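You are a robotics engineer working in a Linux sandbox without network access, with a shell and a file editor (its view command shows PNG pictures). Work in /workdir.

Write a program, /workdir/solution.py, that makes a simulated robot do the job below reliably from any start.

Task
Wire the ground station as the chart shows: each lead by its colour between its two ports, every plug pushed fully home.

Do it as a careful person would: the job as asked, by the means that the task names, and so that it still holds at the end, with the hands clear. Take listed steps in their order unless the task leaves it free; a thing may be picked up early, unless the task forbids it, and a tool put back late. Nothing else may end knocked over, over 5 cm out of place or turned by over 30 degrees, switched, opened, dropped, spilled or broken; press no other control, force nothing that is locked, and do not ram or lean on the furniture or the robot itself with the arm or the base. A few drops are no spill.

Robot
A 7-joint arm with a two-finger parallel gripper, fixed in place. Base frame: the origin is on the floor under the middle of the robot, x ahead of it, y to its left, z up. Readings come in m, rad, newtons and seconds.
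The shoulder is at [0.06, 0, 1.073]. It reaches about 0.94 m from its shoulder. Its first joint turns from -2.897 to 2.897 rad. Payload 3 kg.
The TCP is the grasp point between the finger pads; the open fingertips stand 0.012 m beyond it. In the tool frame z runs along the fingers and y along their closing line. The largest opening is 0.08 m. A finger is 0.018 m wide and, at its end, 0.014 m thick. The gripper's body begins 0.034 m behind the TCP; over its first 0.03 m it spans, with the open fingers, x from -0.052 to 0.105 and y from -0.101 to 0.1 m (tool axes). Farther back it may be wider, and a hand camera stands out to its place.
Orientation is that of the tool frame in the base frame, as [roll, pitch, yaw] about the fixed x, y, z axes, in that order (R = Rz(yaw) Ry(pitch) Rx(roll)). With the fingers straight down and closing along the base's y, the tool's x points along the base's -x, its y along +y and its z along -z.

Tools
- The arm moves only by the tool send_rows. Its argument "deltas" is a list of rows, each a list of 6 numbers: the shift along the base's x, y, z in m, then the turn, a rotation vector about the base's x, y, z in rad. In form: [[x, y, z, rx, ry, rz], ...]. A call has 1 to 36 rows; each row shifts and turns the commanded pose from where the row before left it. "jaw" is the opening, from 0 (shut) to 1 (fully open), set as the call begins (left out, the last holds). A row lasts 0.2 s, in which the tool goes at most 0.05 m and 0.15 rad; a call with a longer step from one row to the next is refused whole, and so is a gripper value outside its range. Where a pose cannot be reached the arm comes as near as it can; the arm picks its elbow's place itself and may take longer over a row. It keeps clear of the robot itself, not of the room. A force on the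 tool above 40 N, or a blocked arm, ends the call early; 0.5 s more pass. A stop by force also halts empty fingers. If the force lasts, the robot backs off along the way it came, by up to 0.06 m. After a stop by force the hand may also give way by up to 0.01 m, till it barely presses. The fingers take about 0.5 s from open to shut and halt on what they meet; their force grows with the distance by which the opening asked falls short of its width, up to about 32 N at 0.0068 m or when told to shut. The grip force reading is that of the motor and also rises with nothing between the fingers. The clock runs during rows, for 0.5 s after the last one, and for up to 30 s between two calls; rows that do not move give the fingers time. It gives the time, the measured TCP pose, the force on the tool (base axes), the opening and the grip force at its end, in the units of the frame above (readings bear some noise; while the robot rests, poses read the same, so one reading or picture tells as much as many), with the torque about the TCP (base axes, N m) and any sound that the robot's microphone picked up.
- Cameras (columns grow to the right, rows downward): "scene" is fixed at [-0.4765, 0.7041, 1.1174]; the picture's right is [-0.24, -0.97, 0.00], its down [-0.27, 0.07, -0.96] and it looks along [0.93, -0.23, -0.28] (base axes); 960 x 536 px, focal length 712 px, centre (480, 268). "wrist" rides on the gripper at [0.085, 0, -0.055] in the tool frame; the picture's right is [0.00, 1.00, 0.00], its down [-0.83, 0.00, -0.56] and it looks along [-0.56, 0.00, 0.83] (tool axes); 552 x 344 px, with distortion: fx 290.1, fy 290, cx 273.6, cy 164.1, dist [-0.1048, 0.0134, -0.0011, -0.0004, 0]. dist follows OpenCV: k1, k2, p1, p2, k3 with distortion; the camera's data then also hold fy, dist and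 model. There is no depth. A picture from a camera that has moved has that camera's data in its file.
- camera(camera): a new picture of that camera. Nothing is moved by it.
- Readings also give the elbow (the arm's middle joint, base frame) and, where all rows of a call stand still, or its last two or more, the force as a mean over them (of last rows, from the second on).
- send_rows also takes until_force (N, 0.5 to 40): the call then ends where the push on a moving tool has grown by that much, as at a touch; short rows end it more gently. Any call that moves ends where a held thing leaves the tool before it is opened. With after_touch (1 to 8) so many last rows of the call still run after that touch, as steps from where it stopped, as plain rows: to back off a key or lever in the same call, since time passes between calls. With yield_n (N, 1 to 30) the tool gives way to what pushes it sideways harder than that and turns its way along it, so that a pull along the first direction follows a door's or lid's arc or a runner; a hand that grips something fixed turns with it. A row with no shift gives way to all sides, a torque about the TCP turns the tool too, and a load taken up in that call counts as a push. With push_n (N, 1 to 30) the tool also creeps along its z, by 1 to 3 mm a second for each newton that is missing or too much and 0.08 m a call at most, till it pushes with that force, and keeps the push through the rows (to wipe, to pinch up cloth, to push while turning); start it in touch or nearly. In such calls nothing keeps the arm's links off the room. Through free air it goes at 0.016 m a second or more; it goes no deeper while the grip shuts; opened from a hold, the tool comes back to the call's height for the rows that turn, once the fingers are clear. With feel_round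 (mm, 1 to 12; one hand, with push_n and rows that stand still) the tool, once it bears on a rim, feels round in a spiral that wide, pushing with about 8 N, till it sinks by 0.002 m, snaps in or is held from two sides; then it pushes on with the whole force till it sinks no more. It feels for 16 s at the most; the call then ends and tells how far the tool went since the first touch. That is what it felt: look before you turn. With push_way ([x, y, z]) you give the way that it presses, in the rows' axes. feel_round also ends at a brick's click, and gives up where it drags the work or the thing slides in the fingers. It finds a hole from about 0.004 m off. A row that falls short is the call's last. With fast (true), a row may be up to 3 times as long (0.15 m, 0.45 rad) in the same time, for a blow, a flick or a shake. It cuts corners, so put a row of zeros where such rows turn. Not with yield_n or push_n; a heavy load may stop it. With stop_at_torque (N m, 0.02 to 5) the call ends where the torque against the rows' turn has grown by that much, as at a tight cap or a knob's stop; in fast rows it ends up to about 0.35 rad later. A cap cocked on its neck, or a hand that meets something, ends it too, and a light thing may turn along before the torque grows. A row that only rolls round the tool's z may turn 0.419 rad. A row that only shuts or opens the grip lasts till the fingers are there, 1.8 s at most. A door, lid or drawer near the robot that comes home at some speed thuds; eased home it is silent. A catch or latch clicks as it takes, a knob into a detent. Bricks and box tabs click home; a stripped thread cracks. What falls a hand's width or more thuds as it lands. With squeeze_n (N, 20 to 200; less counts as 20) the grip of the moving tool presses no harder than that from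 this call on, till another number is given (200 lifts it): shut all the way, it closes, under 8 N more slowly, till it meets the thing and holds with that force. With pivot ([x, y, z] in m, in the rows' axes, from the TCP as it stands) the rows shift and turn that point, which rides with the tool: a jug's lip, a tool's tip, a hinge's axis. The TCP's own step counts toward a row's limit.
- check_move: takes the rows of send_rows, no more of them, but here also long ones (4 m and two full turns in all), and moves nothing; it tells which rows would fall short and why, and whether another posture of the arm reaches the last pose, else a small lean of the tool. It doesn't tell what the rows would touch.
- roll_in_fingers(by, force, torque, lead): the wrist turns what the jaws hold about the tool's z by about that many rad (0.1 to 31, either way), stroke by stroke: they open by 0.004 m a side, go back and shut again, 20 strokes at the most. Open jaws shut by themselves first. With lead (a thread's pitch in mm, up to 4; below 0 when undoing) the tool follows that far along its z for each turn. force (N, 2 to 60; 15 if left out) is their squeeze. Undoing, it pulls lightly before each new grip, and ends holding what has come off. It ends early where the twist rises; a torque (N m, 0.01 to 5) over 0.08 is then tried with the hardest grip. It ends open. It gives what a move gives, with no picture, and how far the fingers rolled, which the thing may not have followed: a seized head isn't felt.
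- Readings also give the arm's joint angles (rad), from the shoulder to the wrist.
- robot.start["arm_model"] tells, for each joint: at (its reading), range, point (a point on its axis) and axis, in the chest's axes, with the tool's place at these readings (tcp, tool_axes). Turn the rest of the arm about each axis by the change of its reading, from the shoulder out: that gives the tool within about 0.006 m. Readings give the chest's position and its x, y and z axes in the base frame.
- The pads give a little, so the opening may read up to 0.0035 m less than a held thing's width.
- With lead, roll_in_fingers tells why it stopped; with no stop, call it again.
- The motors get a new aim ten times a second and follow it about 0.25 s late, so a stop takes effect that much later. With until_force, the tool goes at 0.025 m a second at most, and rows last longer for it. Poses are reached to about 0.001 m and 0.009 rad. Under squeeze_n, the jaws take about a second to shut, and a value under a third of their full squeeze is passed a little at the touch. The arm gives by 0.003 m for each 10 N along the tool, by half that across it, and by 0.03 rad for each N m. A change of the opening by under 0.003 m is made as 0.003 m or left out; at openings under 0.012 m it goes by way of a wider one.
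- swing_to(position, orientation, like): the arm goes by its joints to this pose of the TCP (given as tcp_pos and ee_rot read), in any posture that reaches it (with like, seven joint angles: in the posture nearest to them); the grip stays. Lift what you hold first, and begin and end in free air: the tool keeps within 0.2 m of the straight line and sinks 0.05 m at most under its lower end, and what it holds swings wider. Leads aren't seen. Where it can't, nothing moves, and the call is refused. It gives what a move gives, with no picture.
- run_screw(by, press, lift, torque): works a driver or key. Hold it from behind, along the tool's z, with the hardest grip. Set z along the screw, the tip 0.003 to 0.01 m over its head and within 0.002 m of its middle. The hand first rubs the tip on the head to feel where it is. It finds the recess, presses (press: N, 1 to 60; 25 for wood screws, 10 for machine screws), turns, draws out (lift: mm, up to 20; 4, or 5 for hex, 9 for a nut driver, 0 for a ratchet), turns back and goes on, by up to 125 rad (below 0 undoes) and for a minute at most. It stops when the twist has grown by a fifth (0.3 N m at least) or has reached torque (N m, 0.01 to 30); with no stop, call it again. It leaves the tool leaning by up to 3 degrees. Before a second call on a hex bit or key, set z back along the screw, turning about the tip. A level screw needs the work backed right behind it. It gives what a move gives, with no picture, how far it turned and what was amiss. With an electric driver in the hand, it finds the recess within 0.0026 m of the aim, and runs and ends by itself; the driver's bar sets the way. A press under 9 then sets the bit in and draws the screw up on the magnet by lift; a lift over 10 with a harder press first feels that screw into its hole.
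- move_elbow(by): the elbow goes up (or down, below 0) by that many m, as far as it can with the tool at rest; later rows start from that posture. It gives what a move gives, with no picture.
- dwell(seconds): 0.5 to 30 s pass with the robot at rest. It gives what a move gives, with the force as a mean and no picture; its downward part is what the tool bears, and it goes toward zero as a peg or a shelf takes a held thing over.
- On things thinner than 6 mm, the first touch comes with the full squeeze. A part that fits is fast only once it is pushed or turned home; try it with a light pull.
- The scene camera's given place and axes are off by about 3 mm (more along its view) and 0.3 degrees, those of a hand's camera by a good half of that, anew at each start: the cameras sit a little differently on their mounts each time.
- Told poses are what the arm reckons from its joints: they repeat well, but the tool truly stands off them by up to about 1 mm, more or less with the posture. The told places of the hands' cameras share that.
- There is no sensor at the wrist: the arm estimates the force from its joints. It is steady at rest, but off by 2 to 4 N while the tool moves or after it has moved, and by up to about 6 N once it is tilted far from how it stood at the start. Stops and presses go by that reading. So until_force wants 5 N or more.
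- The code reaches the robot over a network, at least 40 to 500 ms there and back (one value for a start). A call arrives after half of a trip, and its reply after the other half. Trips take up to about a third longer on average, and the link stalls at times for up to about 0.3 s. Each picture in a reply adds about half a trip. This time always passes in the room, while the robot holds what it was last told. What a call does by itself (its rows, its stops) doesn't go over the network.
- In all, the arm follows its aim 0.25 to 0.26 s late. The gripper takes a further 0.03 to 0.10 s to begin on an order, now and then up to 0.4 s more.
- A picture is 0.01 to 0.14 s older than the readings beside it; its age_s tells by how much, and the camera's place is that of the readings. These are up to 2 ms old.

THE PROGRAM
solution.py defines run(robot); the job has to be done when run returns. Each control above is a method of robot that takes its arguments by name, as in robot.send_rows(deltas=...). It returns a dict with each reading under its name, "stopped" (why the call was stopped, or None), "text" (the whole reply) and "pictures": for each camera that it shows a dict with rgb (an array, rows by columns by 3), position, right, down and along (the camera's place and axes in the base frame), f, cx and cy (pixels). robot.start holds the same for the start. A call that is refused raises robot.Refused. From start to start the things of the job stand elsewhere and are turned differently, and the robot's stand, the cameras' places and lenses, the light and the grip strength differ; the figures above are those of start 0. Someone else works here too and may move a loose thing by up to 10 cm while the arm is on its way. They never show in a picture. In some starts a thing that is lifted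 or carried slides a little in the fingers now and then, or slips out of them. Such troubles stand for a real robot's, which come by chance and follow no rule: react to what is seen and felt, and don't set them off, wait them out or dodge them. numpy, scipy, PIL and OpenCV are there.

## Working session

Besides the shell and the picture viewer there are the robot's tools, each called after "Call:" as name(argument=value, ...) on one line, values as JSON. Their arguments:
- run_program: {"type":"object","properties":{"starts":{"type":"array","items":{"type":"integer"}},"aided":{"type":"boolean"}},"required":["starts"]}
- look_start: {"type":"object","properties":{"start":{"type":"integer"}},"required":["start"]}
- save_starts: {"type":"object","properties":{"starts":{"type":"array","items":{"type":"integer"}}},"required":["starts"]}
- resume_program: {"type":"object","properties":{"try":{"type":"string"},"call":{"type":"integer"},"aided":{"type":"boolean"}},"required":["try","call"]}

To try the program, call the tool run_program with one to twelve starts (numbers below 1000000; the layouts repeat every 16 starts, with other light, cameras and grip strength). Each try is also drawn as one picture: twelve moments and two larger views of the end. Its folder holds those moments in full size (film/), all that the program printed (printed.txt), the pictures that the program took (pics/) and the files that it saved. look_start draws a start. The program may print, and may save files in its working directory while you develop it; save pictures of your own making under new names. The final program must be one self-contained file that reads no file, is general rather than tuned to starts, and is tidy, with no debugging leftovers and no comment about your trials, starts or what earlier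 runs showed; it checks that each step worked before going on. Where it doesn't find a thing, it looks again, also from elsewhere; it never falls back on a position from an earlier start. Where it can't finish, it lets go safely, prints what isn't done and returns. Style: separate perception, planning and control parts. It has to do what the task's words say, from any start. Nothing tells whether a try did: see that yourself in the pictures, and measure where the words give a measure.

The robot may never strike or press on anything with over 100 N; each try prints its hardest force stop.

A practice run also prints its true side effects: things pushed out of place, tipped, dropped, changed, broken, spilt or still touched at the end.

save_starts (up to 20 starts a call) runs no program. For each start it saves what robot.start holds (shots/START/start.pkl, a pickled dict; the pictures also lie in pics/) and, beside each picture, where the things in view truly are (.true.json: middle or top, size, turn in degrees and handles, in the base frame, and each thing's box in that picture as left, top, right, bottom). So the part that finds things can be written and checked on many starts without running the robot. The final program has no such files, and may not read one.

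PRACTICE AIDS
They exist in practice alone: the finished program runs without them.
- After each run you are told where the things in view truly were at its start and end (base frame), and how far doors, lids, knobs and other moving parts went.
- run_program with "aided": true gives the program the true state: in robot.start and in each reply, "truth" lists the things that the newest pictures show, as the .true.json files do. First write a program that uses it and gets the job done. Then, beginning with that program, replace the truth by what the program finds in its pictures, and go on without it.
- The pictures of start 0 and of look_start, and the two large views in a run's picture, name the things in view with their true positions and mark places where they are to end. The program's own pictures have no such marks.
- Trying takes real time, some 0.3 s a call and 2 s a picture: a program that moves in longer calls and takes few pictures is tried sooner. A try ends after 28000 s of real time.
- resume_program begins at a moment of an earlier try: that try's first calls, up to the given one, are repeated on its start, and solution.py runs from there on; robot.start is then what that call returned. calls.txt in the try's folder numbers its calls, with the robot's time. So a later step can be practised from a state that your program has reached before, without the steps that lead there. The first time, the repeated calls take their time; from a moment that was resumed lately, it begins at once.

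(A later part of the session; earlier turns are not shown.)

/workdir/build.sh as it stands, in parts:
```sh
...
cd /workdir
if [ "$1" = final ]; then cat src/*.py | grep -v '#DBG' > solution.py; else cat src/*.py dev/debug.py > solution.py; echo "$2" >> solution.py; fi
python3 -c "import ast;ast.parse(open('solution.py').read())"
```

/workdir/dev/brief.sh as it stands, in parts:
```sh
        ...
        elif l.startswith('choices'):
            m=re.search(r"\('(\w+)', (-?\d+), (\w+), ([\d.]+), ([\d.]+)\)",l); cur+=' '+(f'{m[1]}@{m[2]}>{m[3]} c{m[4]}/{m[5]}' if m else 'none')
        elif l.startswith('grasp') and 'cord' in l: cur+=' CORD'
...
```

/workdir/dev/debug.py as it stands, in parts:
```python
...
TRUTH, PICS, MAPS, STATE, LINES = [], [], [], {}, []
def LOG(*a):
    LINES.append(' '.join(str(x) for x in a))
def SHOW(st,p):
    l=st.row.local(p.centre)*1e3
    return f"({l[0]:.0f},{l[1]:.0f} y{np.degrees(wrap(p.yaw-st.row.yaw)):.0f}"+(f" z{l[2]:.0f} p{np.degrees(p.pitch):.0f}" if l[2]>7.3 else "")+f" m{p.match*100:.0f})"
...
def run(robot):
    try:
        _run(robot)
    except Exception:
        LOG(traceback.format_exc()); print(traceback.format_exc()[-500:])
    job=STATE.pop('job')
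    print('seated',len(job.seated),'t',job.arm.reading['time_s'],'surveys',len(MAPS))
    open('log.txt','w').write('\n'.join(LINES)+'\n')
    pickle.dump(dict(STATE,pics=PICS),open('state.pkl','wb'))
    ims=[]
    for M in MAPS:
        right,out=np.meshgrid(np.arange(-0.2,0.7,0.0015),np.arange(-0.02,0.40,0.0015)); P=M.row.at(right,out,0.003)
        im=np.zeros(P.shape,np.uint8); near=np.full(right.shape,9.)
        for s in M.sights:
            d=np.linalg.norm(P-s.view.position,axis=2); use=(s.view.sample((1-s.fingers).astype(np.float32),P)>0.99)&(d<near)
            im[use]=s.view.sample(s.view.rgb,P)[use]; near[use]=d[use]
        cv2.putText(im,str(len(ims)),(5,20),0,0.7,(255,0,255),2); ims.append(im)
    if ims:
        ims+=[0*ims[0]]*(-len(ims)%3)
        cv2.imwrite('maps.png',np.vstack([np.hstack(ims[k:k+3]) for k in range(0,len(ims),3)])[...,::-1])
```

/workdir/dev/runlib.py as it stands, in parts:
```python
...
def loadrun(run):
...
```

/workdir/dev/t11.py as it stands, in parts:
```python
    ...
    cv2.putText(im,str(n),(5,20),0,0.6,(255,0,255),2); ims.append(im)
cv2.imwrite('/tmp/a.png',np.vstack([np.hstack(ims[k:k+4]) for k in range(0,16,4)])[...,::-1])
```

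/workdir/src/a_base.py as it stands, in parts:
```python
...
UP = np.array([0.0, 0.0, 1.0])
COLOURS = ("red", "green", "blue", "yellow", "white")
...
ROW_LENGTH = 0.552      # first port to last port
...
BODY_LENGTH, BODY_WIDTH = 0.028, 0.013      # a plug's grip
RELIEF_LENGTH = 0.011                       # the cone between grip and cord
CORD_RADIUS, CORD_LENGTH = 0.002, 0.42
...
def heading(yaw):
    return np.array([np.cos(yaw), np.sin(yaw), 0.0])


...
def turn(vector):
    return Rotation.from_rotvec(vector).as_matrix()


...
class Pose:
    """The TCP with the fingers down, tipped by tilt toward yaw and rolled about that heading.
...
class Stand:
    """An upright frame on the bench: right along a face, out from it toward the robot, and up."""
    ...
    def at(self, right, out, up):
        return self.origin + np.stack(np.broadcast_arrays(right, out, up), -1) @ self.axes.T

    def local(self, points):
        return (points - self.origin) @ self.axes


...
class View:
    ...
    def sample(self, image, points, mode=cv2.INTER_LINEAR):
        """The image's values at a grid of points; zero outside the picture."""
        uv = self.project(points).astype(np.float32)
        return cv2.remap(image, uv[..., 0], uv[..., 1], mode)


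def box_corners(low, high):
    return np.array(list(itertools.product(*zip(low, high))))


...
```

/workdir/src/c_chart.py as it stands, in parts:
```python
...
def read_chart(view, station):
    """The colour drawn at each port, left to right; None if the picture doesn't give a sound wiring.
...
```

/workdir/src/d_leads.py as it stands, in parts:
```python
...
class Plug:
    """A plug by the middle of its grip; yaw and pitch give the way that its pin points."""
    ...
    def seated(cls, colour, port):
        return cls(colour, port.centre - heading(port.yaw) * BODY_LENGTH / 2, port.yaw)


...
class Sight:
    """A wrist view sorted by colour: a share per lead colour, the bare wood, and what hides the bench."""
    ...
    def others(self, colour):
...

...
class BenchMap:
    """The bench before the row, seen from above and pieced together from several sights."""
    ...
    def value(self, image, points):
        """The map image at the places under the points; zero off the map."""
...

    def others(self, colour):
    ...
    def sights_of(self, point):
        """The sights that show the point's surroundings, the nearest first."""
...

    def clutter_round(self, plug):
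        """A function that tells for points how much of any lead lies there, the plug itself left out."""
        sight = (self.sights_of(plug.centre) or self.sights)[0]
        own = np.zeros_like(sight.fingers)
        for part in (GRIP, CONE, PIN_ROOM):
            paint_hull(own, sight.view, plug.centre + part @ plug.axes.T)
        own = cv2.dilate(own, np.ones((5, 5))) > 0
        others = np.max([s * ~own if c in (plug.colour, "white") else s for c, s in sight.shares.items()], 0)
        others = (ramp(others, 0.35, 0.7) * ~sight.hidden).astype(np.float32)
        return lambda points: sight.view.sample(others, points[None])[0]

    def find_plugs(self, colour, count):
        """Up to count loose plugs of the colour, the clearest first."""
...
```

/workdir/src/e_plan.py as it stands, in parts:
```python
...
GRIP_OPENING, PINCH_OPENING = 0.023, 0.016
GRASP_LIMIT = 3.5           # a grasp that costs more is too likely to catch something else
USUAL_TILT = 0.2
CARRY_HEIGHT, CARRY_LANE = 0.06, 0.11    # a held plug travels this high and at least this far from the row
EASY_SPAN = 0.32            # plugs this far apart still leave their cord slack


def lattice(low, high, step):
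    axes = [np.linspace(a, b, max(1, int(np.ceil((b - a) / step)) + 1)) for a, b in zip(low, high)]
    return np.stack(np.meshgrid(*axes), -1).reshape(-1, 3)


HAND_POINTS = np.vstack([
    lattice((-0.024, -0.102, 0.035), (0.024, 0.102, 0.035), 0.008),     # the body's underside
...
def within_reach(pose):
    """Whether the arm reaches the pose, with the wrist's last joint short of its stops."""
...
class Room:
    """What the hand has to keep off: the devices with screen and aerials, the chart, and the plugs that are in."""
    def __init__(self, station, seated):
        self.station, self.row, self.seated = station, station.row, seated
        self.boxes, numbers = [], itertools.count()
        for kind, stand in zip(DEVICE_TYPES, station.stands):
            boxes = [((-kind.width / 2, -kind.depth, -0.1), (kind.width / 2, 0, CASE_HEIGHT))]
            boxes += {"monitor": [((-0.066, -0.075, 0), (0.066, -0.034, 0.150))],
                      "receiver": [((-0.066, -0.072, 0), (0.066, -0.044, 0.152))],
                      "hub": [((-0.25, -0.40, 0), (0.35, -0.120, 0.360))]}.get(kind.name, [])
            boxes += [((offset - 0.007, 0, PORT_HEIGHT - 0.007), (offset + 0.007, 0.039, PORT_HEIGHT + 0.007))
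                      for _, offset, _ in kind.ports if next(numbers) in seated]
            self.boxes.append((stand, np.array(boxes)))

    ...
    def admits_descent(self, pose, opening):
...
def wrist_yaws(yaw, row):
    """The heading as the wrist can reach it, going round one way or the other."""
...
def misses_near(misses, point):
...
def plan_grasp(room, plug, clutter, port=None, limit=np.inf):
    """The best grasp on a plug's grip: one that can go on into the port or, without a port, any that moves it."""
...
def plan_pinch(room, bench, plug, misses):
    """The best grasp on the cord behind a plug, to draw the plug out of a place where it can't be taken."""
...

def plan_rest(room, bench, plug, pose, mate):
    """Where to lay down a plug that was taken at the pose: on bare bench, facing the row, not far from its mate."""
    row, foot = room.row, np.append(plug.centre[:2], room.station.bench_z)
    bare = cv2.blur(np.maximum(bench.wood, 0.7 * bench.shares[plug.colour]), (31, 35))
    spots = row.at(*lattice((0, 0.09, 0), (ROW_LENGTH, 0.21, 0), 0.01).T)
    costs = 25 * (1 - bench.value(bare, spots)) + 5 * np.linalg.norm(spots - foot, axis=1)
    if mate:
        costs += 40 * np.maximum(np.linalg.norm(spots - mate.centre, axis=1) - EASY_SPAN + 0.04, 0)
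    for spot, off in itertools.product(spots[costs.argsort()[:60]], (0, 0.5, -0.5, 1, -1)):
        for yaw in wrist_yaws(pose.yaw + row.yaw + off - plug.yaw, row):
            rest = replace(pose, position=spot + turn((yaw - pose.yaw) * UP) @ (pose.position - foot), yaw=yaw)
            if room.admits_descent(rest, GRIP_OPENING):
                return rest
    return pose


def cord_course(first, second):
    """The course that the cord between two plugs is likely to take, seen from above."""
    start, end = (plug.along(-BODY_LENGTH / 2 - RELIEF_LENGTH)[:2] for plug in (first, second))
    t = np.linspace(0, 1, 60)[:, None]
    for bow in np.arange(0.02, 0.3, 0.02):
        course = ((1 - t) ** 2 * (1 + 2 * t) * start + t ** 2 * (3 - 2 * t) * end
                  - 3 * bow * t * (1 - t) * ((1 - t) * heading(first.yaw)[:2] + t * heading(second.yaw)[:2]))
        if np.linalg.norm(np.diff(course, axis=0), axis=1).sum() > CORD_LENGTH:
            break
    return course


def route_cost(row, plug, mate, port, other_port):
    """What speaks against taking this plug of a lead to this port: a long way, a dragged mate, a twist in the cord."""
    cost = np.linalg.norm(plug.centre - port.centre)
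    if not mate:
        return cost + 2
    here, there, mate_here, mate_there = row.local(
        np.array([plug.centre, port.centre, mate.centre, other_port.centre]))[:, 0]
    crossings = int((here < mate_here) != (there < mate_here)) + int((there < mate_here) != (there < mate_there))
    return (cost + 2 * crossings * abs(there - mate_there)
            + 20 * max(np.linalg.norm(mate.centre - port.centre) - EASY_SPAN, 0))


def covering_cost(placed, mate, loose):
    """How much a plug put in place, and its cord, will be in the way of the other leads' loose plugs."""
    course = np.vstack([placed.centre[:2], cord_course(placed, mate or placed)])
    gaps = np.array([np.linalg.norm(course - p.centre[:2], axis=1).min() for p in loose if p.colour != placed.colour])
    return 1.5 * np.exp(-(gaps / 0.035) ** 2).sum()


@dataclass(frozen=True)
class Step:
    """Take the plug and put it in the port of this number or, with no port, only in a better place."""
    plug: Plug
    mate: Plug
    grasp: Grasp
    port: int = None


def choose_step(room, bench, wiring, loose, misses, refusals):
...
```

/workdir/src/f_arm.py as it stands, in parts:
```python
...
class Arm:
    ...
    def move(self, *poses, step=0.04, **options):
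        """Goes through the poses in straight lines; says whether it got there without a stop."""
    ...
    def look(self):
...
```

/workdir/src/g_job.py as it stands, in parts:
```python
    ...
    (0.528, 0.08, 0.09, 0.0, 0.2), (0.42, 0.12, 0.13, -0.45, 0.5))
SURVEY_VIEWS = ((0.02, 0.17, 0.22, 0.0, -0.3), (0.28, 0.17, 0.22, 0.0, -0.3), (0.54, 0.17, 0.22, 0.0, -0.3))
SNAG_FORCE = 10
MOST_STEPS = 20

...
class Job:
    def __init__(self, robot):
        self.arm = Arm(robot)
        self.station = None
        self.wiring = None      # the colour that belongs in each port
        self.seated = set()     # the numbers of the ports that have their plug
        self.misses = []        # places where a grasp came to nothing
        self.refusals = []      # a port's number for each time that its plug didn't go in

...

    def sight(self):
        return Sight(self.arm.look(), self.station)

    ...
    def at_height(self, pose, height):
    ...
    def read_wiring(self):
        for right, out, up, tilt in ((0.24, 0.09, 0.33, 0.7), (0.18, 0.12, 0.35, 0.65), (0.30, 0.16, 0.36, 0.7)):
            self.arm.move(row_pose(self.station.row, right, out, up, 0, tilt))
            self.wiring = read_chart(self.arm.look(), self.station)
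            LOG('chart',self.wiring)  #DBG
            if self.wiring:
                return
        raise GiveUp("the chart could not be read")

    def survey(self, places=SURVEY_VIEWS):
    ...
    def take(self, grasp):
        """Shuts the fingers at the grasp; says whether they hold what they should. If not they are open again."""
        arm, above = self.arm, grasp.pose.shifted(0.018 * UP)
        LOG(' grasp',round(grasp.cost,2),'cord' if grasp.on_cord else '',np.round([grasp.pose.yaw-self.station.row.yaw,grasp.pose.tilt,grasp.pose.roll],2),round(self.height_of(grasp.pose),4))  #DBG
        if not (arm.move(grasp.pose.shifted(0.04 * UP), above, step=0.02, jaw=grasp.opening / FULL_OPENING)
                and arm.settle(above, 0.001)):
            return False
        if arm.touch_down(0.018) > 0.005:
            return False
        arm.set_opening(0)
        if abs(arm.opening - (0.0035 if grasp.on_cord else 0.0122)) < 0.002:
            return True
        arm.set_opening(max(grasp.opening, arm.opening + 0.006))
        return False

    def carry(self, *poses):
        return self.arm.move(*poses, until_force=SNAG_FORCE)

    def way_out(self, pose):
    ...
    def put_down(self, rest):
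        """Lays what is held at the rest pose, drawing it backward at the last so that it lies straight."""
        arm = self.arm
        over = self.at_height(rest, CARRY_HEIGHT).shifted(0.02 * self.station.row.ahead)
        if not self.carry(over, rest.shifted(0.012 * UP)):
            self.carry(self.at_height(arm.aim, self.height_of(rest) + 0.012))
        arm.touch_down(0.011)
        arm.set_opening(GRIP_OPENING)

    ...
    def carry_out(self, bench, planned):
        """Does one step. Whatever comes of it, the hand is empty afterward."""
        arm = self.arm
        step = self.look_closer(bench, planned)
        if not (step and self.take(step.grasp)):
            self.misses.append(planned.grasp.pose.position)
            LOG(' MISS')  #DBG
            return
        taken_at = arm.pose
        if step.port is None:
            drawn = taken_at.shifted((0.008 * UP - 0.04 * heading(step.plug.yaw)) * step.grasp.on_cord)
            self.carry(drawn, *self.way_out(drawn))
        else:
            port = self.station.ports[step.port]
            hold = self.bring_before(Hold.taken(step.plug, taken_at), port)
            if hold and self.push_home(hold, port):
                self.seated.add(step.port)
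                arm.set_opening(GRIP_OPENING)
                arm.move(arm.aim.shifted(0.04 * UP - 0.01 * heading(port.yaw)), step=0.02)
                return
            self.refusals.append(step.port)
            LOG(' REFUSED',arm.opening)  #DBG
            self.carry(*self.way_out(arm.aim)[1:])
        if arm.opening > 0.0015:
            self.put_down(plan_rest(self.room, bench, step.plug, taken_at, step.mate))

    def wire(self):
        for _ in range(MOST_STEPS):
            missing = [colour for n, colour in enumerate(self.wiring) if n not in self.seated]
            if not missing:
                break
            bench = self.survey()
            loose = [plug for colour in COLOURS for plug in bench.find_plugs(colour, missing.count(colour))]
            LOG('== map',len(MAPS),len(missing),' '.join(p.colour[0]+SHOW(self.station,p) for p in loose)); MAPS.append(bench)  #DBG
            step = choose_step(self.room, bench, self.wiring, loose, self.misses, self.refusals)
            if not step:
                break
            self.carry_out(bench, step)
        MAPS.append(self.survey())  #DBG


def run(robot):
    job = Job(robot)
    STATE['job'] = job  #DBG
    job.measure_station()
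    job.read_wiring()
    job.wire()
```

```bash
cd /workdir; python3 - <<'EOF'
p='src/e_plan.py'; s=open(p).read()
a=s.index('def plan_rest(')
s=s[:a]+'''def cord_course(first, second):
    """The outline, seen from above, of the bench that a lead will close off once it is in these two ports."""
    start, end = (port.centre[:2] - (BODY_LENGTH + RELIEF_LENGTH) * heading(port.yaw)[:2] for port in (first, second))
    t = np.linspace(0, 1, 40)[:, None]
    for bow in np.arange(0.02, 0.3, 0.01):
        cord = start + t * t * (3 - 2 * t) * (end - start) - 3 * bow * t * (1 - t) * heading(first.yaw)[:2]
        if np.linalg.norm(np.diff(cord, axis=0), axis=1).sum() > CORD_LENGTH:
            break
    return np.vstack([first.centre[:2], cord, second.centre[:2]]).astype(np.float32)


def gap_to(courses, point):
    """How far the point lies outside all the courses."""
    return min((-cv2.pointPolygonTest(c, (float(point[0]), float(point[1])), True) for c in courses), default=np.inf)


@dataclass(frozen=True)
class Step:
    """Take the plug and put it in the port of this number or, with no port, lay it a margin clear of the courses."""
    plug: Plug
    mate: Plug
    grasp: Grasp
    port: int = None
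    courses: tuple = ()
    margin: float = 0.0


def plan_rest(room, bench, step, pose):
    """Where to lay down a plug that was taken at the pose: on bare bench, facing the row, not far from its mate."""
    row, plug = room.row, step.plug
    foot = np.append(plug.centre[:2], room.station.bench_z)
    bare = cv2.blur(np.maximum(bench.wood, 0.6 * bench.shares[plug.colour]), (29, 33))
    spots = row.at(*lattice((-0.24, 0.09, 0), (ROW_LENGTH + 0.02, 0.21, 0), 0.01).T)
    gaps = np.array([gap_to(step.courses, spot) for spot in spots])
    costs = (30 * (1 - bench.value(bare, spots)) + 4 * np.linalg.norm(spots - foot, axis=1)
             + 6 * abs(row.local(spots)[:, 1] - 0.17) + 20 * np.maximum(step.margin - gaps, 0) + 10 * (gaps < IN_THE_WAY))
    if step.mate:
        costs += 20 * np.maximum(np.linalg.norm(spots - step.mate.centre, axis=1) - EASY_SPAN, 0)
    for spot in spots[costs.argsort()[:400]]:
        if not within_reach(Pose(spot + 0.05 * UP + 0.02 * row.ahead, row.yaw, USUAL_TILT)):
            continue
        for off in (0, 0.5, -0.5, 1, -1):
            for yaw in wrist_yaws(pose.yaw + row.yaw + off - plug.yaw, row):
                rest = replace(pose, position=spot + turn((yaw - pose.yaw) * UP) @ (pose.position - foot), yaw=yaw)
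                if room.admits_descent(rest, GRIP_OPENING):
                    return rest
    return pose


def route_cost(row, plug, mate, port, other_port):
    """What speaks against taking this plug of a lead to this port: a long way, a dragged mate, a twist in the cord."""
    cost = np.linalg.norm(plug.centre - port.centre)
    if not mate:
        return cost
    here, there, mate_here, mate_there = row.local(
        np.array([plug.centre, port.centre, mate.centre, other_port.centre]))[:, 0]
    crossings = int((here < mate_here) != (there < mate_here)) + int((there < mate_here) != (there < mate_there))
    return (cost + (0.3 + 2 * abs(there - mate_there)) * crossings ** 2
            + 15 * max(np.linalg.norm(mate.centre - port.centre) - EASY_SPAN, 0))


class Planner:
    """Chooses the steps.

    A lead lifted from under another one hooks it, and hooks add up to knots. So the leads are wired one at a time,
    and those that a finished cord would come to lie on are set aside beforehand.
    """

    def __init__(self, station, wiring):
        self.station, self.wiring = station, wiring
        self.pairs = {colour: [n for n, c in enumerate(wiring) if c == colour] for colour in COLOURS}
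        self.courses = {colour: cord_course(*(station.ports[n] for n in pair)) for colour, pair in self.pairs.items()}
        self.seated = set()     # the numbers of the ports that have their plug
        self.handled = []       # the colour of each plug that has been moved, in turn
        self.misses = []        # places where a grasp came to nothing

    @property
    def room(self):
        return Room(self.station, self.seated)

    def free_ports(self, colour):
        return [n for n in self.pairs[colour] if n not in self.seated]

    def mate_of(self, plug, loose):
        mates = [Plug.seated(plug.colour, self.station.ports[n]) for n in self.pairs[plug.colour] if n in self.seated]
        return next(iter(mates + [p for p in loose if p.colour == plug.colour and p is not plug]), None)

    def grasp_limit(self, plug):
        return GRASP_LIMIT - 2 * misses_near(self.misses, plug.centre) - 4 * max(0.75 - plug.match, 0)

    def any_grasp(self, bench, plug):
        """The best grasp to move the plug by: on its grip or on its cord."""
        by_grip = plan_grasp(self.room, plug, bench.clutter_round(plug), limit=self.grasp_limit(plug))
        if by_grip and by_grip.cost < 1.5:
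            return by_grip
        return min(filter(None, (by_grip, plan_pinch(self.room, bench, plug, self.misses))),
                   key=lambda grasp: grasp.cost, default=None)

    def clearing_step(self, bench, loose, leads):
        """Sets aside a plug that lies where one of the leads before its own will run."""
        courses = {colour: tuple(self.courses[c] for c in leads[:k]) for k, colour in enumerate(leads)}
        waiting = [p for p in loose if gap_to(courses[p.colour], p.centre) < IN_THE_WAY
                   and self.handled.count(p.colour) < 4]
        waiting.sort(key=lambda p: (leads.index(p.colour), self.station.row.local(p.centre)[0]))
        for k, plug in enumerate(waiting):
            grasp = self.any_grasp(bench, plug)
            if grasp and grasp.cost < GRASP_LIMIT + 1:
                later = sum(leads.index(p.colour) >= leads.index(plug.colour) for p in waiting[k + 1:]
                            if abs(p.centre - plug.centre).max() < 0.3)
                return Step(plug, self.mate_of(plug, loose), grasp, None, courses[plug.colour],
                            IN_THE_WAY + 0.015 + 0.055 * later)
        return None

    def wiring_step(self, bench, loose, colour):
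        """Takes a plug of the lead to a port, or first to a place where it can be taken properly."""
        ports, choices = self.station.ports, []
        for plug in (p for p in loose if p.colour == colour):
            mate, helping = self.mate_of(plug, loose), None
            for number in self.free_ports(colour):
                cost = route_cost(self.station.row, plug, mate, ports[number], ports[sum(self.pairs[colour]) - number])
                grasp = plan_grasp(self.room, plug, bench.clutter_round(plug), ports[number], self.grasp_limit(plug))
                if grasp:
                    choices.append((cost + grasp.cost, Step(plug, mate, grasp, number)))
                    continue
                helping = helping or self.any_grasp(bench, plug)
                if helping:
                    choices.append((cost + GRASP_LIMIT + helping.cost, Step(plug, mate, helping)))
        return min(choices, key=lambda choice: choice[0])[1] if choices else None

    def next_step(self, bench, loose):
        leads = sorted((c for c in COLOURS if self.free_ports(c)), key=lambda c: sum(self.pairs[c]))

        def rank(colour):
            buried = sum(gap_to([self.courses[colour]], p.centre) < IN_THE_WAY for p in loose if p.colour != colour)
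            last_handled = max((k for k, c in enumerate(self.handled) if c == colour), default=-1)
            return len(self.free_ports(colour)), buried, -last_handled

        step = all(len(self.free_ports(c)) == 2 for c in leads) and self.clearing_step(bench, loose, leads)
        for colour in sorted(leads, key=rank):
            step = step or self.wiring_step(bench, loose, colour)
        return step
'''
s=s.replace("EASY_SPAN = 0.32 ","IN_THE_WAY = 0.04           # a loose plug this near a cord's course would end up under it\nEASY_SPAN = 0.36 ").replace("CARRY_HEIGHT, CARRY_LANE = 0.06,","CARRY_HEIGHT, CARRY_LANE = 0.07,")
s=s.replace("self.station, self.row, self.seated = station, station.row, seated","self.station, self.row = station, station.row")
open(p,'w').write(s)

p='src/d_leads.py'; s=open(p).read()
s=s.replace('''    def clutter_round(self, plug):''','''    def shows_empty(self, port, colour):
        """Whether the port is in plain sight without a plug of the colour in it."""
        disc = Stand(port.centre, port.yaw).at(*np.moveaxis(lattice((-0.004, 0, -0.004), (0.004, 0, 0.004), 0.001), 1, 0))
        sights = self.sights_of(port.centre)[:1]
        return any(s.view.sample(np.maximum(s.shares[colour], s.others(colour)), disc[None]).mean() < 0.5 for s in sights)

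    def clutter_round(self, plug):''')
open(p,'w').write(s)

p='src/e_plan.py'; s=open(p).read()
a=s.index('def lattice'); b=s.index('HAND_POINTS =')
lat=s[a:b]; s=s[:a-2]+'\n'+s[b:]; open(p,'w').write(s)
p='src/a_base.py'; s=open(p).read()
s=s.replace('def box_corners',lat+'def box_corners'); open(p,'w').write(s)

p='src/g_job.py'; s=open(p).read()
a=s.index('        self.wiring = None '); b=s.index('    def sight(self)')
s=s[:a]+'''        self.planner = None

    @property
    def room(self):
        return self.planner.room

'''+s[b:]
s=s.replace('''            self.wiring = read_chart(self.arm.look(), self.station)
            LOG('chart',self.wiring)  #DBG
            if self.wiring:
                return''','''            wiring = read_chart(self.arm.look(), self.station)
            LOG('chart',wiring)  #DBG
            if wiring:
                self.planner = Planner(self.station, wiring)
                return''')
s=s.replace("SURVEY_VIEWS = ((0.02, 0.17, 0.22, 0.0, -0.3), (0.28, 0.17, 0.22, 0.0, -0.3), (0.54, 0.17, 0.22, 0.0, -0.3))","SURVEY_VIEWS = ((-0.07, 0.19, 0.22, 0.0, -0.3), (0.21, 0.18, 0.22, 0.0, -0.3), (0.49, 0.18, 0.22, 0.0, -0.3))")
s=s.replace('''        if abs(arm.opening - (0.0035 if grasp.on_cord else 0.0122)) < 0.002:
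            return True''','''        least, most = (0.0015, 0.0055) if grasp.on_cord else (0.0105, 0.017 if grasp.cost < 1 else 0.0142)
        if least < arm.opening < most:
            return True''')
s=s.replace('''        return self.arm.move(*poses, until_force=SNAG_FORCE)
''','''        """Moves with something in the fingers; stops short and says so if its cord catches or it slips out."""
        arm, free = self.arm, self.arm.force
        for pose in poses:
            for attempt in itertools.count():
                if arm.move(pose, until_force=SNAG_FORCE):
                    break
                if arm.opening < 0.0015 or np.linalg.norm(arm.force - free) > SNAG_FORCE - 1.5 or attempt == 4:
                    return False
        return True
''').replace("SNAG_FORCE = 10","SNAG_FORCE = 7")
s=s.replace("self.misses.append","self.planner.misses.append").replace("self.seated.add","self.planner.seated.add").replace("            self.refusals.append(step.port)\n","")
s=s.replace("        taken_at = arm.pose\n","        taken_at = arm.pose\n        self.planner.handled.append(step.plug.colour)\n")
s=s.replace("plan_rest(self.room, bench, step.plug, taken_at, step.mate))","plan_rest(self.room, bench, step, taken_at))")
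s=s.replace("        over = self.at_height(rest,","        LOG('NOTE rest',(self.station.row.local(rest.position)[:2]*1e3).round())  #DBG\n        over = self.at_height(rest,")
a=s.index('    def wire(self):'); b=s.index('def run(robot)')
s=s[:a]+'''    def wire(self):
        planner, ports = self.planner, self.station.ports
        for _ in range(MOST_STEPS):
            bench = self.survey()
            emptied = {n for n in planner.seated if bench.shows_empty(ports[n], planner.wiring[n])}
            planner.seated -= emptied
            loose = [plug for colour in COLOURS for plug in bench.find_plugs(colour, len(planner.free_ports(colour)))]
            LOG('== map',len(MAPS),10-len(planner.seated),' '.join(p.colour[0]+SHOW(self.station,p) for p in loose)); MAPS.append(bench); emptied and LOG('NOTE emptied',emptied)  #DBG
            step = planner.next_step(bench, loose)
            if not step:
                break
            LOG(' choices',[(step.plug.colour,int(1e3*self.station.row.local(step.plug.centre)[0]),step.port,0,round(float(step.grasp.cost),1))])  #DBG
            self.carry_out(bench, step)


'''+s[b:]
s=s.replace("MOST_STEPS = 20","MOST_STEPS = 22")
open(p,'w').write(s)
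p='dev/debug.py'; s=open(p).read()
s=s.replace("len(job.seated)","job.planner and len(job.planner.seated)")
s=s.replace("right,out=np.meshgrid(np.arange(-0.2,0.7,0.0015),np.arange(-0.02,0.40,0.0015))","right,out=np.meshgrid(np.arange(-0.3,0.68,0.0022),np.arange(-0.03,0.39,0.0022))")
s=s.replace("-len(ims)%3","-len(ims)%4").replace("ims[k:k+3]","ims[k:k+4]").replace("len(ims),3)","len(ims),4)")
open(p,'w').write(s)
EOF
sed -i 's/ c{m\[4\]}\/{m\[5\]}/ c{m[5]}/' dev/brief.sh
cat > dev/t10.py <<'EOF'
from runlib import *
import time,builtins
builtins.LOG=print
W=['green', 'yellow', 'green', 'blue', 'red', 'blue', 'yellow', 'white', 'red', 'white']
for run in ('009_start0','009_start1'):
    st,view,d=loadrun(run); L=open(f'/workdir/runs/{run}/log.txt').read().split('\n'); pics=[]
    for l in L:
        if l.startswith('  pic'): pics.append(int(l.split()[1]))
        if l.startswith('== map') and int(l.split()[2]) in (0,7,12,17):
            bench=BenchMap([Sight(view(k),st) for k in pics[-3:]],st)
            print(l.split()[2],[int(bench.shows_empty(p,c)) for p,c in zip(st.ports,W)],[round(float(bench.sights_of(p.centre)[0].view.sample(np.max(list(bench.sights_of(p.centre)[0].shares.values()),0),Stand(p.centre,p.yaw).at(*lattice((-0.004,0,-0.004),(0.004,0,0.004),0.001).T)[None]).mean()),2) for p in st.ports])
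            if l.split()[2]=='0':
                t=time.time(); P=Planner(st,W); loose=[p for c in COLOURS for p in bench.find_plugs(c,2)]
                s=P.next_step(bench,loose); r=plan_rest(P.room,bench,s,s.grasp.pose)
                print(s.plug.colour,st.row.local(s.plug.centre),s.margin,st.row.local(r.position),time.time()-t)
EOF
cd dev; python3 t10.py; cd ..; ./build.sh dev ""
```

```text
0 [1, 1, 1, 1, 1, 1, 1, 1, 1, 1] [0.0, 0.08, 0.0, 0.0, 0.0, 0.0, 0.09, 0.11, 0.01, 0.16]
red [0.00125571 0.08768457 0.00666024] 0.165 [-0.18058537  0.182       0.01504867] 2.931032419204712
7 [0, 0, 1, 0, 0, 0, 0, 0, 1, 1] [1.0, 1.0, 0.0, 1.0, 1.0, 1.0, 1.0, 0.9, 0.0, 0.26]
12 [0, 0, 0, 0, 0, 0, 0, 0, 1, 1] [0.97, 1.0, 0.99, 1.0, 1.0, 1.0, 1.0, 0.81, 0.01, 0.18]
17 [1, 0, 1, 0, 0, 0, 0, 0, 1, 1] [0.0, 1.0, 0.13, 0.99, 1.0, 1.0, 1.0, 0.69, 0.01, 0.16]
0 [1, 1, 1, 1, 1, 1, 1, 1, 1, 1] [0.0, 0.0, 0.0, 0.02, 0.0, 0.0, 0.07, 0.07, 0.0, 0.09]
red [-0.00416326  0.07053349  0.0066755 ] 0.22 [-0.21029268  0.172       0.01504865] 3.265869140625
7 [1, 1, 1, 0, 0, 0, 0, 0, 0, 0] [0.0, 0.01, 0.0, 1.0, 1.0, 1.0, 1.0, 0.93, 1.0, 1.0]
12 [1, 0, 0, 1, 0, 0, 0, 0, 0, 0] [0.0, 1.0, 0.99, 0.01, 1.0, 1.0, 1.0, 0.96, 1.0, 1.0]
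```

Call:
run_program(starts=[0,1,3,5,6,9,11,14], aided=true)

```text
start 0: the program ran to its end; ended at 844 s after 416 calls; force stops 0; side effects: none; picture: runs/010_start0/film.png
truly, at the start (base frame, m): red lead middle [0.127, 0.741, 0.743]; red plug middle [0.238, 0.794, 0.746], turned -78.0 degrees; red plug middle [0.25, 0.736, 0.746], turned -78.0 degrees; white lead middle [0.247, 0.607, 0.743]; white plug middle [0.339, 0.693, 0.746], turned -61.0 degrees; white plug middle [0.368, 0.64, 0.746], turned -61.0 degrees; green lead middle [0.322, 0.484, 0.743]; green plug middle [0.412, 0.568, 0.746], turned -61.0 degrees; green plug middle [0.441, 0.516, 0.746], turned -61.0 degrees; yellow lead middle [0.313, 0.341, 0.741]; yellow plug middle [0.37, 0.452, 0.746], turned -41.0 degrees; yellow plug middle [0.415, 0.413, 0.746], turned -41.0 degrees; blue lead middle [0.53, 0.271, 0.743]; blue plug middle [0.614, 0.362, 0.746], turned -57.0 degrees; blue plug middle [0.646, 0.311, 0.746], turned -57.0 degrees
truly, at the end (base frame, m): red lead middle [0.486, 0.497, 0.762]; red plug middle [0.463, 0.627, 0.776], turned -46.0 degrees; red plug middle [0.657, 0.432, 0.775], turned -131.0 degrees; white lead middle [0.579, 0.378, 0.755]; white plug middle [0.694, 0.4, 0.776], turned -45.0 degrees; white plug middle [0.589, 0.504, 0.776], turned -45.0 degrees; green lead middle [0.328, 0.639, 0.766]; green plug middle [0.302, 0.788, 0.776], turned -44.0 degrees; green plug middle [0.398, 0.692, 0.776], turned -44.0 degrees; yellow lead middle [0.402, 0.584, 0.762]; yellow plug middle [0.337, 0.756, 0.776], turned -45.0 degrees; yellow plug middle [0.556, 0.537, 0.776], turned -45.0 degrees; blue lead middle [0.407, 0.541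, 0.755]; blue plug middle [0.522, 0.568, 0.776], turned -46.0 degrees; blue plug middle [0.43, 0.659, 0.776], turned -44.0 degrees; rumpled orange t-shirt middle [-0.062, 1.044, 0.766], its own corners (two of the hem, then the upper outer ends) [[-0.084, 0.989, 0.746], [-0.099, 1.04, 0.742], [-0.031, 1.027, 0.741], [-0.166, 1.146, 0.747]], the middle of its top edge [-0.061, 1.099, 0.742], 20% lying open
seated 10 t 843.9 surveys 17

start 1: the program ran to its end; ended at 698 s after 384 calls; force stops 0; side effects: none; picture: runs/010_start1/film.png
truly, at the start (base frame, m): red lead middle [0.153, 0.617, 0.743]; red plug middle [0.259, 0.681, 0.746], turned -73.0 degrees; red plug middle [0.276, 0.623, 0.746], turned -73.0 degrees; white lead middle [0.25, 0.504, 0.743]; white plug middle [0.359, 0.568, 0.746], turned -73.0 degrees; white plug middle [0.376, 0.511, 0.746], turned -73.0 degrees; green lead middle [0.358, 0.406, 0.743]; green plug middle [0.435, 0.503, 0.746], turned -52.0 degrees; green plug middle [0.471, 0.455, 0.746], turned -52.0 degrees; yellow lead middle [0.438, 0.269, 0.744]; yellow plug middle [0.466, 0.39, 0.746], turned -31.0 degrees; yellow plug middle [0.519, 0.366, 0.746], turned -29.0 degrees; blue lead middle [0.47, 0.233, 0.744]; blue plug middle [0.584, 0.285, 0.746], turned -78.0 degrees; blue plug middle [0.589, 0.23, 0.746], turned -74.0 degrees
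truly, at the end (base frame, m): red lead middle [0.493, 0.399, 0.766]; red plug middle [0.658, 0.361, 0.776], turned -45.0 degrees; red plug middle [0.463, 0.556, 0.776], turned -45.0 degrees; white lead middle [0.577, 0.305, 0.761]; white plug middle [0.694, 0.329, 0.776], turned -45.0 degrees; white plug middle [0.589, 0.433, 0.776], turned -45.0 degrees; green lead middle [0.272, 0.585, 0.757]; green plug middle [0.302, 0.717, 0.776], turned -44.0 degrees; green plug middle [0.398, 0.621, 0.776], turned -45.0 degrees; yellow lead middle [0.387, 0.517, 0.76]; yellow plug middle [0.337, 0.685, 0.776], turned -44.0 degrees; yellow plug middle [0.556, 0.466, 0.776], turned -46.0 degrees; blue lead middle [0.397, 0.477, 0.767]; blue plug middle [0.43, 0.589, 0.776], turned -45.0 degrees; blue plug middle [0.522, 0.497, 0.776], turned -45.0 degrees; rumpled orange t-shirt middle [-0.062, 0.973, 0.766], its own corners (two of the hem, then the upper outer ends) [[-0.084, 0.918, 0.746], [-0.099, 0.97, 0.742], [-0.031, 0.956, 0.741], [-0.166, 1.076, 0.747]], the middle of its top edge [-0.061, 1.028, 0.742], 20% lying open
seated 10 t 697.5 surveys 17

start 3: the program ran to its end; ended at 780 s after 392 calls; force stops 0; side effects: none; picture: runs/010_start3/film.png
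truly, at the start (base frame, m): red lead middle [0.239, 0.616, 0.743]; red plug middle [0.333, 0.696, 0.746], turned -64.0 degrees; red plug middle [0.359, 0.643, 0.746], turned -64.0 degrees; white lead middle [0.394, 0.389, 0.743]; white plug middle [0.428, 0.511, 0.746], turned -28.0 degrees; white plug middle [0.477, 0.48, 0.746], turned -31.0 degrees; green lead middle [0.477, 0.352, 0.744]; green plug middle [0.555, 0.448, 0.746], turned -51.0 degrees; green plug middle [0.59, 0.402, 0.746], turned -56.0 degrees; yellow lead middle [0.542, 0.321, 0.743]; yellow plug middle [0.646, 0.39, 0.746], turned -71.0 degrees; yellow plug middle [0.666, 0.333, 0.746], turned -70.0 degrees; blue lead middle [0.542, 0.156, 0.743]; blue plug middle [0.633, 0.239, 0.746], turned -62.0 degrees; blue plug middle [0.662, 0.187, 0.746], turned -62.0 degrees
truly, at the end (base frame, m): red lead middle [0.594, 0.39, 0.765]; red plug middle [0.569, 0.521, 0.776], turned -45.0 degrees; red plug middle [0.763, 0.326, 0.777], turned -47.0 degrees; white lead middle [0.685, 0.271, 0.756]; white plug middle [0.8, 0.293, 0.776], turned -45.0 degrees; white plug middle [0.695, 0.398, 0.776], turned -45.0 degrees; green lead middle [0.438, 0.534, 0.768]; green plug middle [0.408, 0.682, 0.776], turned -44.0 degrees; green plug middle [0.504, 0.586, 0.776], turned -45.0 degrees; yellow lead middle [0.508, 0.477, 0.761]; yellow plug middle [0.444, 0.65, 0.776], turned -44.0 degrees; yellow plug middle [0.663, 0.431, 0.776], turned -45.0 degrees; blue lead middle [0.51, 0.438, 0.757]; blue plug middle [0.628, 0.462, 0.776], turned -46.0 degrees; blue plug middle [0.537, 0.553, 0.776], turned -44.0 degrees; rumpled orange t-shirt middle [0.044, 0.938, 0.766], its own corners (two of the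 hem, then the upper outer ends) [[0.022, 0.883, 0.746], [0.007, 0.934, 0.742], [0.075, 0.921, 0.741], [-0.06, 1.04, 0.747]], the middle of its top edge [0.046, 0.993, 0.742], 20% lying open
seated 10 t 780.1 surveys 16

start 5: the program ran to its end; ended at 4 s after 2 calls; force stops 0; side effects: none; picture: runs/010_start5/film.png
truly, at the start (base frame, m): red lead middle [0.211, 0.582, 0.743]; red plug middle [0.279, 0.686, 0.746], turned -47.0 degrees; red plug middle [0.319, 0.641, 0.746], turned -47.0 degrees; white lead middle [0.222, 0.477, 0.743]; white plug middle [0.336, 0.531, 0.746], turned -79.0 degrees; white plug middle [0.348, 0.472, 0.746], turned -79.0 degrees; green lead middle [0.366, 0.386, 0.744]; green plug middle [0.406, 0.506, 0.746], turned -31.0 degrees; green plug middle [0.457, 0.466, 0.747], turned -37.0 degrees; yellow lead middle [0.407, 0.371, 0.743]; yellow plug middle [0.505, 0.45, 0.746], turned -65.0 degrees; yellow plug middle [0.528, 0.395, 0.746], turned -60.0 degrees; blue lead middle [0.554, 0.143, 0.743]; blue plug middle [0.559, 0.266, 0.746], turned -16.0 degrees; blue plug middle [0.617, 0.249, 0.746], turned -16.0 degrees
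truly, at the end (base frame, m): red lead middle [0.211, 0.582, 0.743]; red plug middle [0.279, 0.686, 0.746], turned -47.0 degrees; red plug middle [0.319, 0.641, 0.746], turned -47.0 degrees; white lead middle [0.222, 0.477, 0.743]; white plug middle [0.336, 0.531, 0.746], turned -79.0 degrees; white plug middle [0.348, 0.472, 0.746], turned -79.0 degrees; green lead middle [0.366, 0.386, 0.744]; green plug middle [0.406, 0.506, 0.746], turned -31.0 degrees; green plug middle [0.457, 0.466, 0.747], turned -37.0 degrees; yellow lead middle [0.407, 0.371, 0.743]; yellow plug middle [0.505, 0.45, 0.746], turned -65.0 degrees; yellow plug middle [0.528, 0.395, 0.746], turned -60.0 degrees; blue lead middle [0.554, 0.143, 0.743]; blue plug middle [0.559, 0.266, 0.746], turned -16.0 degrees; blue plug middle [0.617, 0.249, 0.746], turned -16.0 degrees
Traceback (most recent call last):
  File "solution.py", line 1405, in run
    _run(robot)
    ~~~~^^^^^^^
  File "solution.py", line 1384, in run
    job.measure_station()
    ~~~~~~~~~~~~~~~~~~~^^
  File "solution.py", line 1213, in measure_station
    arm.move(row_pose(station.row, *place))
                      ^^^^^^^^^^^
AttributeError: 'NoneType' object has no attribute 'row'

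seated None t 3.8 surveys 0

start 6: the program ran to its end; ended at 1032 s after 490 calls; force stops 2, the hardest at 42 N; side effects: none; picture: runs/010_start6/film.png
truly, at the start (base frame, m): red lead middle [0.112, 0.673, 0.743]; red plug middle [0.214, 0.743, 0.746], turned -70.0 degrees; red plug middle [0.234, 0.687, 0.746], turned -70.0 degrees; white lead middle [0.275, 0.522, 0.743]; white plug middle [0.291, 0.64, 0.746], turned -28.0 degrees; white plug middle [0.352, 0.628, 0.746], turned -25.0 degrees; green lead middle [0.265, 0.485, 0.745]; green plug middle [0.375, 0.542, 0.747], turned -79.0 degrees; green plug middle [0.389, 0.481, 0.746], turned -72.0 degrees; yellow lead middle [0.321, 0.295, 0.742]; yellow plug middle [0.338, 0.421, 0.746], turned -22.0 degrees; yellow plug middle [0.393, 0.396, 0.747], turned -19.0 degrees; blue lead middle [0.422, 0.364, 0.757]; blue plug middle [0.523, 0.424, 0.746], turned -84.0 degrees; blue plug middle [0.543, 0.372, 0.746], turned 2.0 degrees
truly, at the end (base frame, m): red lead middle [-0.026, 0.678, 0.743]; red plug middle [-0.045, 0.798, 0.746], turned -9.0 degrees; red plug middle [0.01, 0.795, 0.746], turned -11.0 degrees; white lead middle [0.392, 0.509, 0.759]; white plug middle [0.381, 0.414, 0.749], turned 125.0 degrees; white plug middle [0.518, 0.504, 0.776], turned -46.0 degrees; green lead middle [0.33, 0.619, 0.772]; green plug middle [0.236, 0.67, 0.756], turned -50.0 degrees; green plug middle [0.327, 0.69, 0.776], turned -42.0 degrees; yellow lead middle [0.331, 0.584, 0.766]; yellow plug middle [0.266, 0.755, 0.776], turned -44.0 degrees; yellow plug middle [0.484, 0.535, 0.776], turned -46.0 degrees; blue lead middle [0.355, 0.556, 0.776]; blue plug middle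 [0.36, 0.659, 0.776], turned 26.0 degrees; blue plug middle [0.452, 0.567, 0.776], turned 134.0 degrees; wiring chart middle [0.577, 0.815, 0.963], turned -45.0 degrees
seated 6 t 1031.5 surveys 22

start 9: the program ran to its end; ended at 27 s after 26 calls; force stops 0; side effects: none; picture: runs/010_start9/film.png
truly, at the start (base frame, m): red lead middle [0.13, 0.485, 0.743]; red plug middle [0.157, 0.606, 0.746], turned -25.0 degrees; red plug middle [0.209, 0.578, 0.746], turned -29.0 degrees; white lead middle [0.231, 0.497, 0.743]; white plug middle [0.293, 0.606, 0.746], turned -39.0 degrees; white plug middle [0.337, 0.565, 0.746], turned -45.0 degrees; green lead middle [0.299, 0.387, 0.743]; green plug middle [0.372, 0.486, 0.746], turned -51.0 degrees; green plug middle [0.41, 0.44, 0.746], turned -51.0 degrees; yellow lead middle [0.225, 0.294, 0.741]; yellow plug middle [0.297, 0.397, 0.747], turned -48.0 degrees; yellow plug middle [0.336, 0.352, 0.746], turned -49.0 degrees; blue lead middle [0.385, 0.156, 0.742]; blue plug middle [0.453, 0.259, 0.746], turned -48.0 degrees; blue plug middle [0.494, 0.214, 0.746], turned -48.0 degrees
truly, at the end (base frame, m): red lead middle [0.13, 0.485, 0.743]; red plug middle [0.157, 0.606, 0.746], turned -25.0 degrees; red plug middle [0.209, 0.578, 0.746], turned -29.0 degrees; white lead middle [0.231, 0.497, 0.743]; white plug middle [0.293, 0.606, 0.746], turned -39.0 degrees; white plug middle [0.337, 0.565, 0.746], turned -45.0 degrees; green lead middle [0.299, 0.387, 0.743]; green plug middle [0.372, 0.486, 0.746], turned -51.0 degrees; green plug middle [0.41, 0.44, 0.746], turned -51.0 degrees; yellow lead middle [0.225, 0.294, 0.741]; yellow plug middle [0.297, 0.397,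 0.747], turned -48.0 degrees; yellow plug middle [0.336, 0.352, 0.746], turned -49.0 degrees; blue lead middle [0.385, 0.156, 0.742]; blue plug middle [0.453, 0.259, 0.746], turned -48.0 degrees; blue plug middle [0.494, 0.214, 0.746], turned -48.0 degrees; wiring chart middle [0.568, 0.744, 0.963], turned -47.0 degrees
seated 0 t 27.0 surveys 1

start 11: the program ran to its end; ended at 977 s after 490 calls; force stops 0; side effects: none; picture: runs/010_start11/film.png
truly, at the start (base frame, m): red lead middle [0.137, 0.588, 0.743]; red plug middle [0.208, 0.689, 0.746], turned -49.0 degrees; red plug middle [0.247, 0.644, 0.746], turned -49.0 degrees; white lead middle [0.337, 0.478, 0.743]; white plug middle [0.402, 0.585, 0.746], turned -45.0 degrees; white plug middle [0.445, 0.543, 0.746], turned -45.0 degrees; green lead middle [0.352, 0.448, 0.743]; green plug middle [0.415, 0.554, 0.746], turned -45.0 degrees; green plug middle [0.457, 0.511, 0.746], turned -46.0 degrees; yellow lead middle [0.371, 0.335, 0.743]; yellow plug middle [0.422, 0.45, 0.746], turned -38.0 degrees; yellow plug middle [0.469, 0.413, 0.746], turned -38.0 degrees; blue lead middle [0.498, 0.382, 0.743]; blue plug middle [0.538, 0.501, 0.746], turned -38.0 degrees; blue plug middle [0.585, 0.464, 0.746], turned -38.0 degrees
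truly, at the end (base frame, m): red lead middle [0.521, 0.461, 0.76]; red plug middle [0.658, 0.432, 0.777], turned -42.0 degrees; red plug middle [0.463, 0.627, 0.776], turned -45.0 degrees; white lead middle [0.603, 0.373, 0.757]; white plug middle [0.694, 0.399, 0.776], turned -45.0 degrees; white plug middle [0.589, 0.504, 0.776], turned -45.0 degrees; green lead middle [0.276, 0.653, 0.755]; green plug middle [0.301, 0.786, 0.776], turned -42.0 degrees; green plug middle [0.398, 0.692, 0.776], turned -45.0 degrees; yellow lead middle [0.386, 0.584, 0.76]; yellow plug middle [0.337, 0.756, 0.776], turned -44.0 degrees; yellow plug middle [0.556, 0.537, 0.776], turned -46.0 degrees; blue lead middle [0.394, 0.534, 0.756]; blue plug middle [0.43, 0.659, 0.776], turned -44.0 degrees; blue plug middle [0.522, 0.568, 0.776], turned -45.0 degrees; rumpled orange t-shirt middle [-0.062, 1.044, 0.766], its own corners (two of the hem, then the upper outer ends) [[-0.084, 0.989, 0.746], [-0.099, 1.04, 0.742], [-0.031, 1.027, 0.741], [-0.166, 1.146, 0.747]], the middle of its top edge [-0.06, 1.099, 0.742], 20% lying open
seated 10 t 976.2 surveys 21

start 14: the program ran to its end; ended at 4 s after 2 calls; force stops 0; side effects: none; picture: runs/010_start14/film.png
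truly, at the start (base frame, m): red lead middle [0.175, 0.479, 0.745]; red plug middle [0.198, 0.6, 0.746], turned -26.0 degrees; red plug middle [0.249, 0.577, 0.747], turned -23.0 degrees; white lead middle [0.202, 0.455, 0.744]; white plug middle [0.308, 0.522, 0.746], turned -72.0 degrees; white plug middle [0.327, 0.465, 0.746], turned -67.0 degrees; green lead middle [0.362, 0.268, 0.743]; green plug middle [0.361, 0.392, 0.746], turned -14.0 degrees; green plug middle [0.419, 0.377, 0.746], turned -14.0 degrees; yellow lead middle [0.486, 0.204, 0.744]; yellow plug middle [0.466, 0.329, 0.746], turned -6.0 degrees; yellow plug middle [0.526, 0.321, 0.746], turned -7.0 degrees; blue lead middle [0.471, 0.185, 0.745]; blue plug middle [0.579, 0.244, 0.747], turned -76.0 degrees; blue plug middle [0.595, 0.186, 0.746], turned -76.0 degrees
truly, at the end (base frame, m): red lead middle [0.175, 0.479, 0.745]; red plug middle [0.198, 0.6, 0.746], turned -26.0 degrees; red plug middle [0.249, 0.577, 0.747], turned -23.0 degrees; white lead middle [0.202, 0.455, 0.744]; white plug middle [0.308, 0.522, 0.746], turned -72.0 degrees; white plug middle [0.327, 0.465, 0.746], turned -67.0 degrees; green lead middle [0.362, 0.268, 0.743]; green plug middle [0.361, 0.392, 0.746], turned -14.0 degrees; green plug middle [0.419, 0.377, 0.746], turned -14.0 degrees; yellow lead middle [0.486, 0.204, 0.744]; yellow plug middle [0.466, 0.329, 0.746], turned -6.0 degrees; yellow plug middle [0.526, 0.321, 0.746], turned -7.0 degrees; blue lead middle [0.471, 0.185, 0.745]; blue plug middle [0.579, 0.244, 0.747], turned -76.0 degrees; blue plug middle [0.595, 0.186, 0.746], turned -76.0 degrees
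Traceback (most recent call last):
  File "solution.py", line 1405, in run
    _run(robot)
    ~~~~^^^^^^^
  File "solution.py", line 1384, in run
    job.measure_station()
    ~~~~~~~~~~~~~~~~~~~^^
  File "solution.py", line 1213, in measure_station
    arm.move(row_pose(station.row, *place))
                      ^^^^^^^^^^^
AttributeError: 'NoneType' object has no attribute 'row'

seated None t 3.8 surveys 0
```

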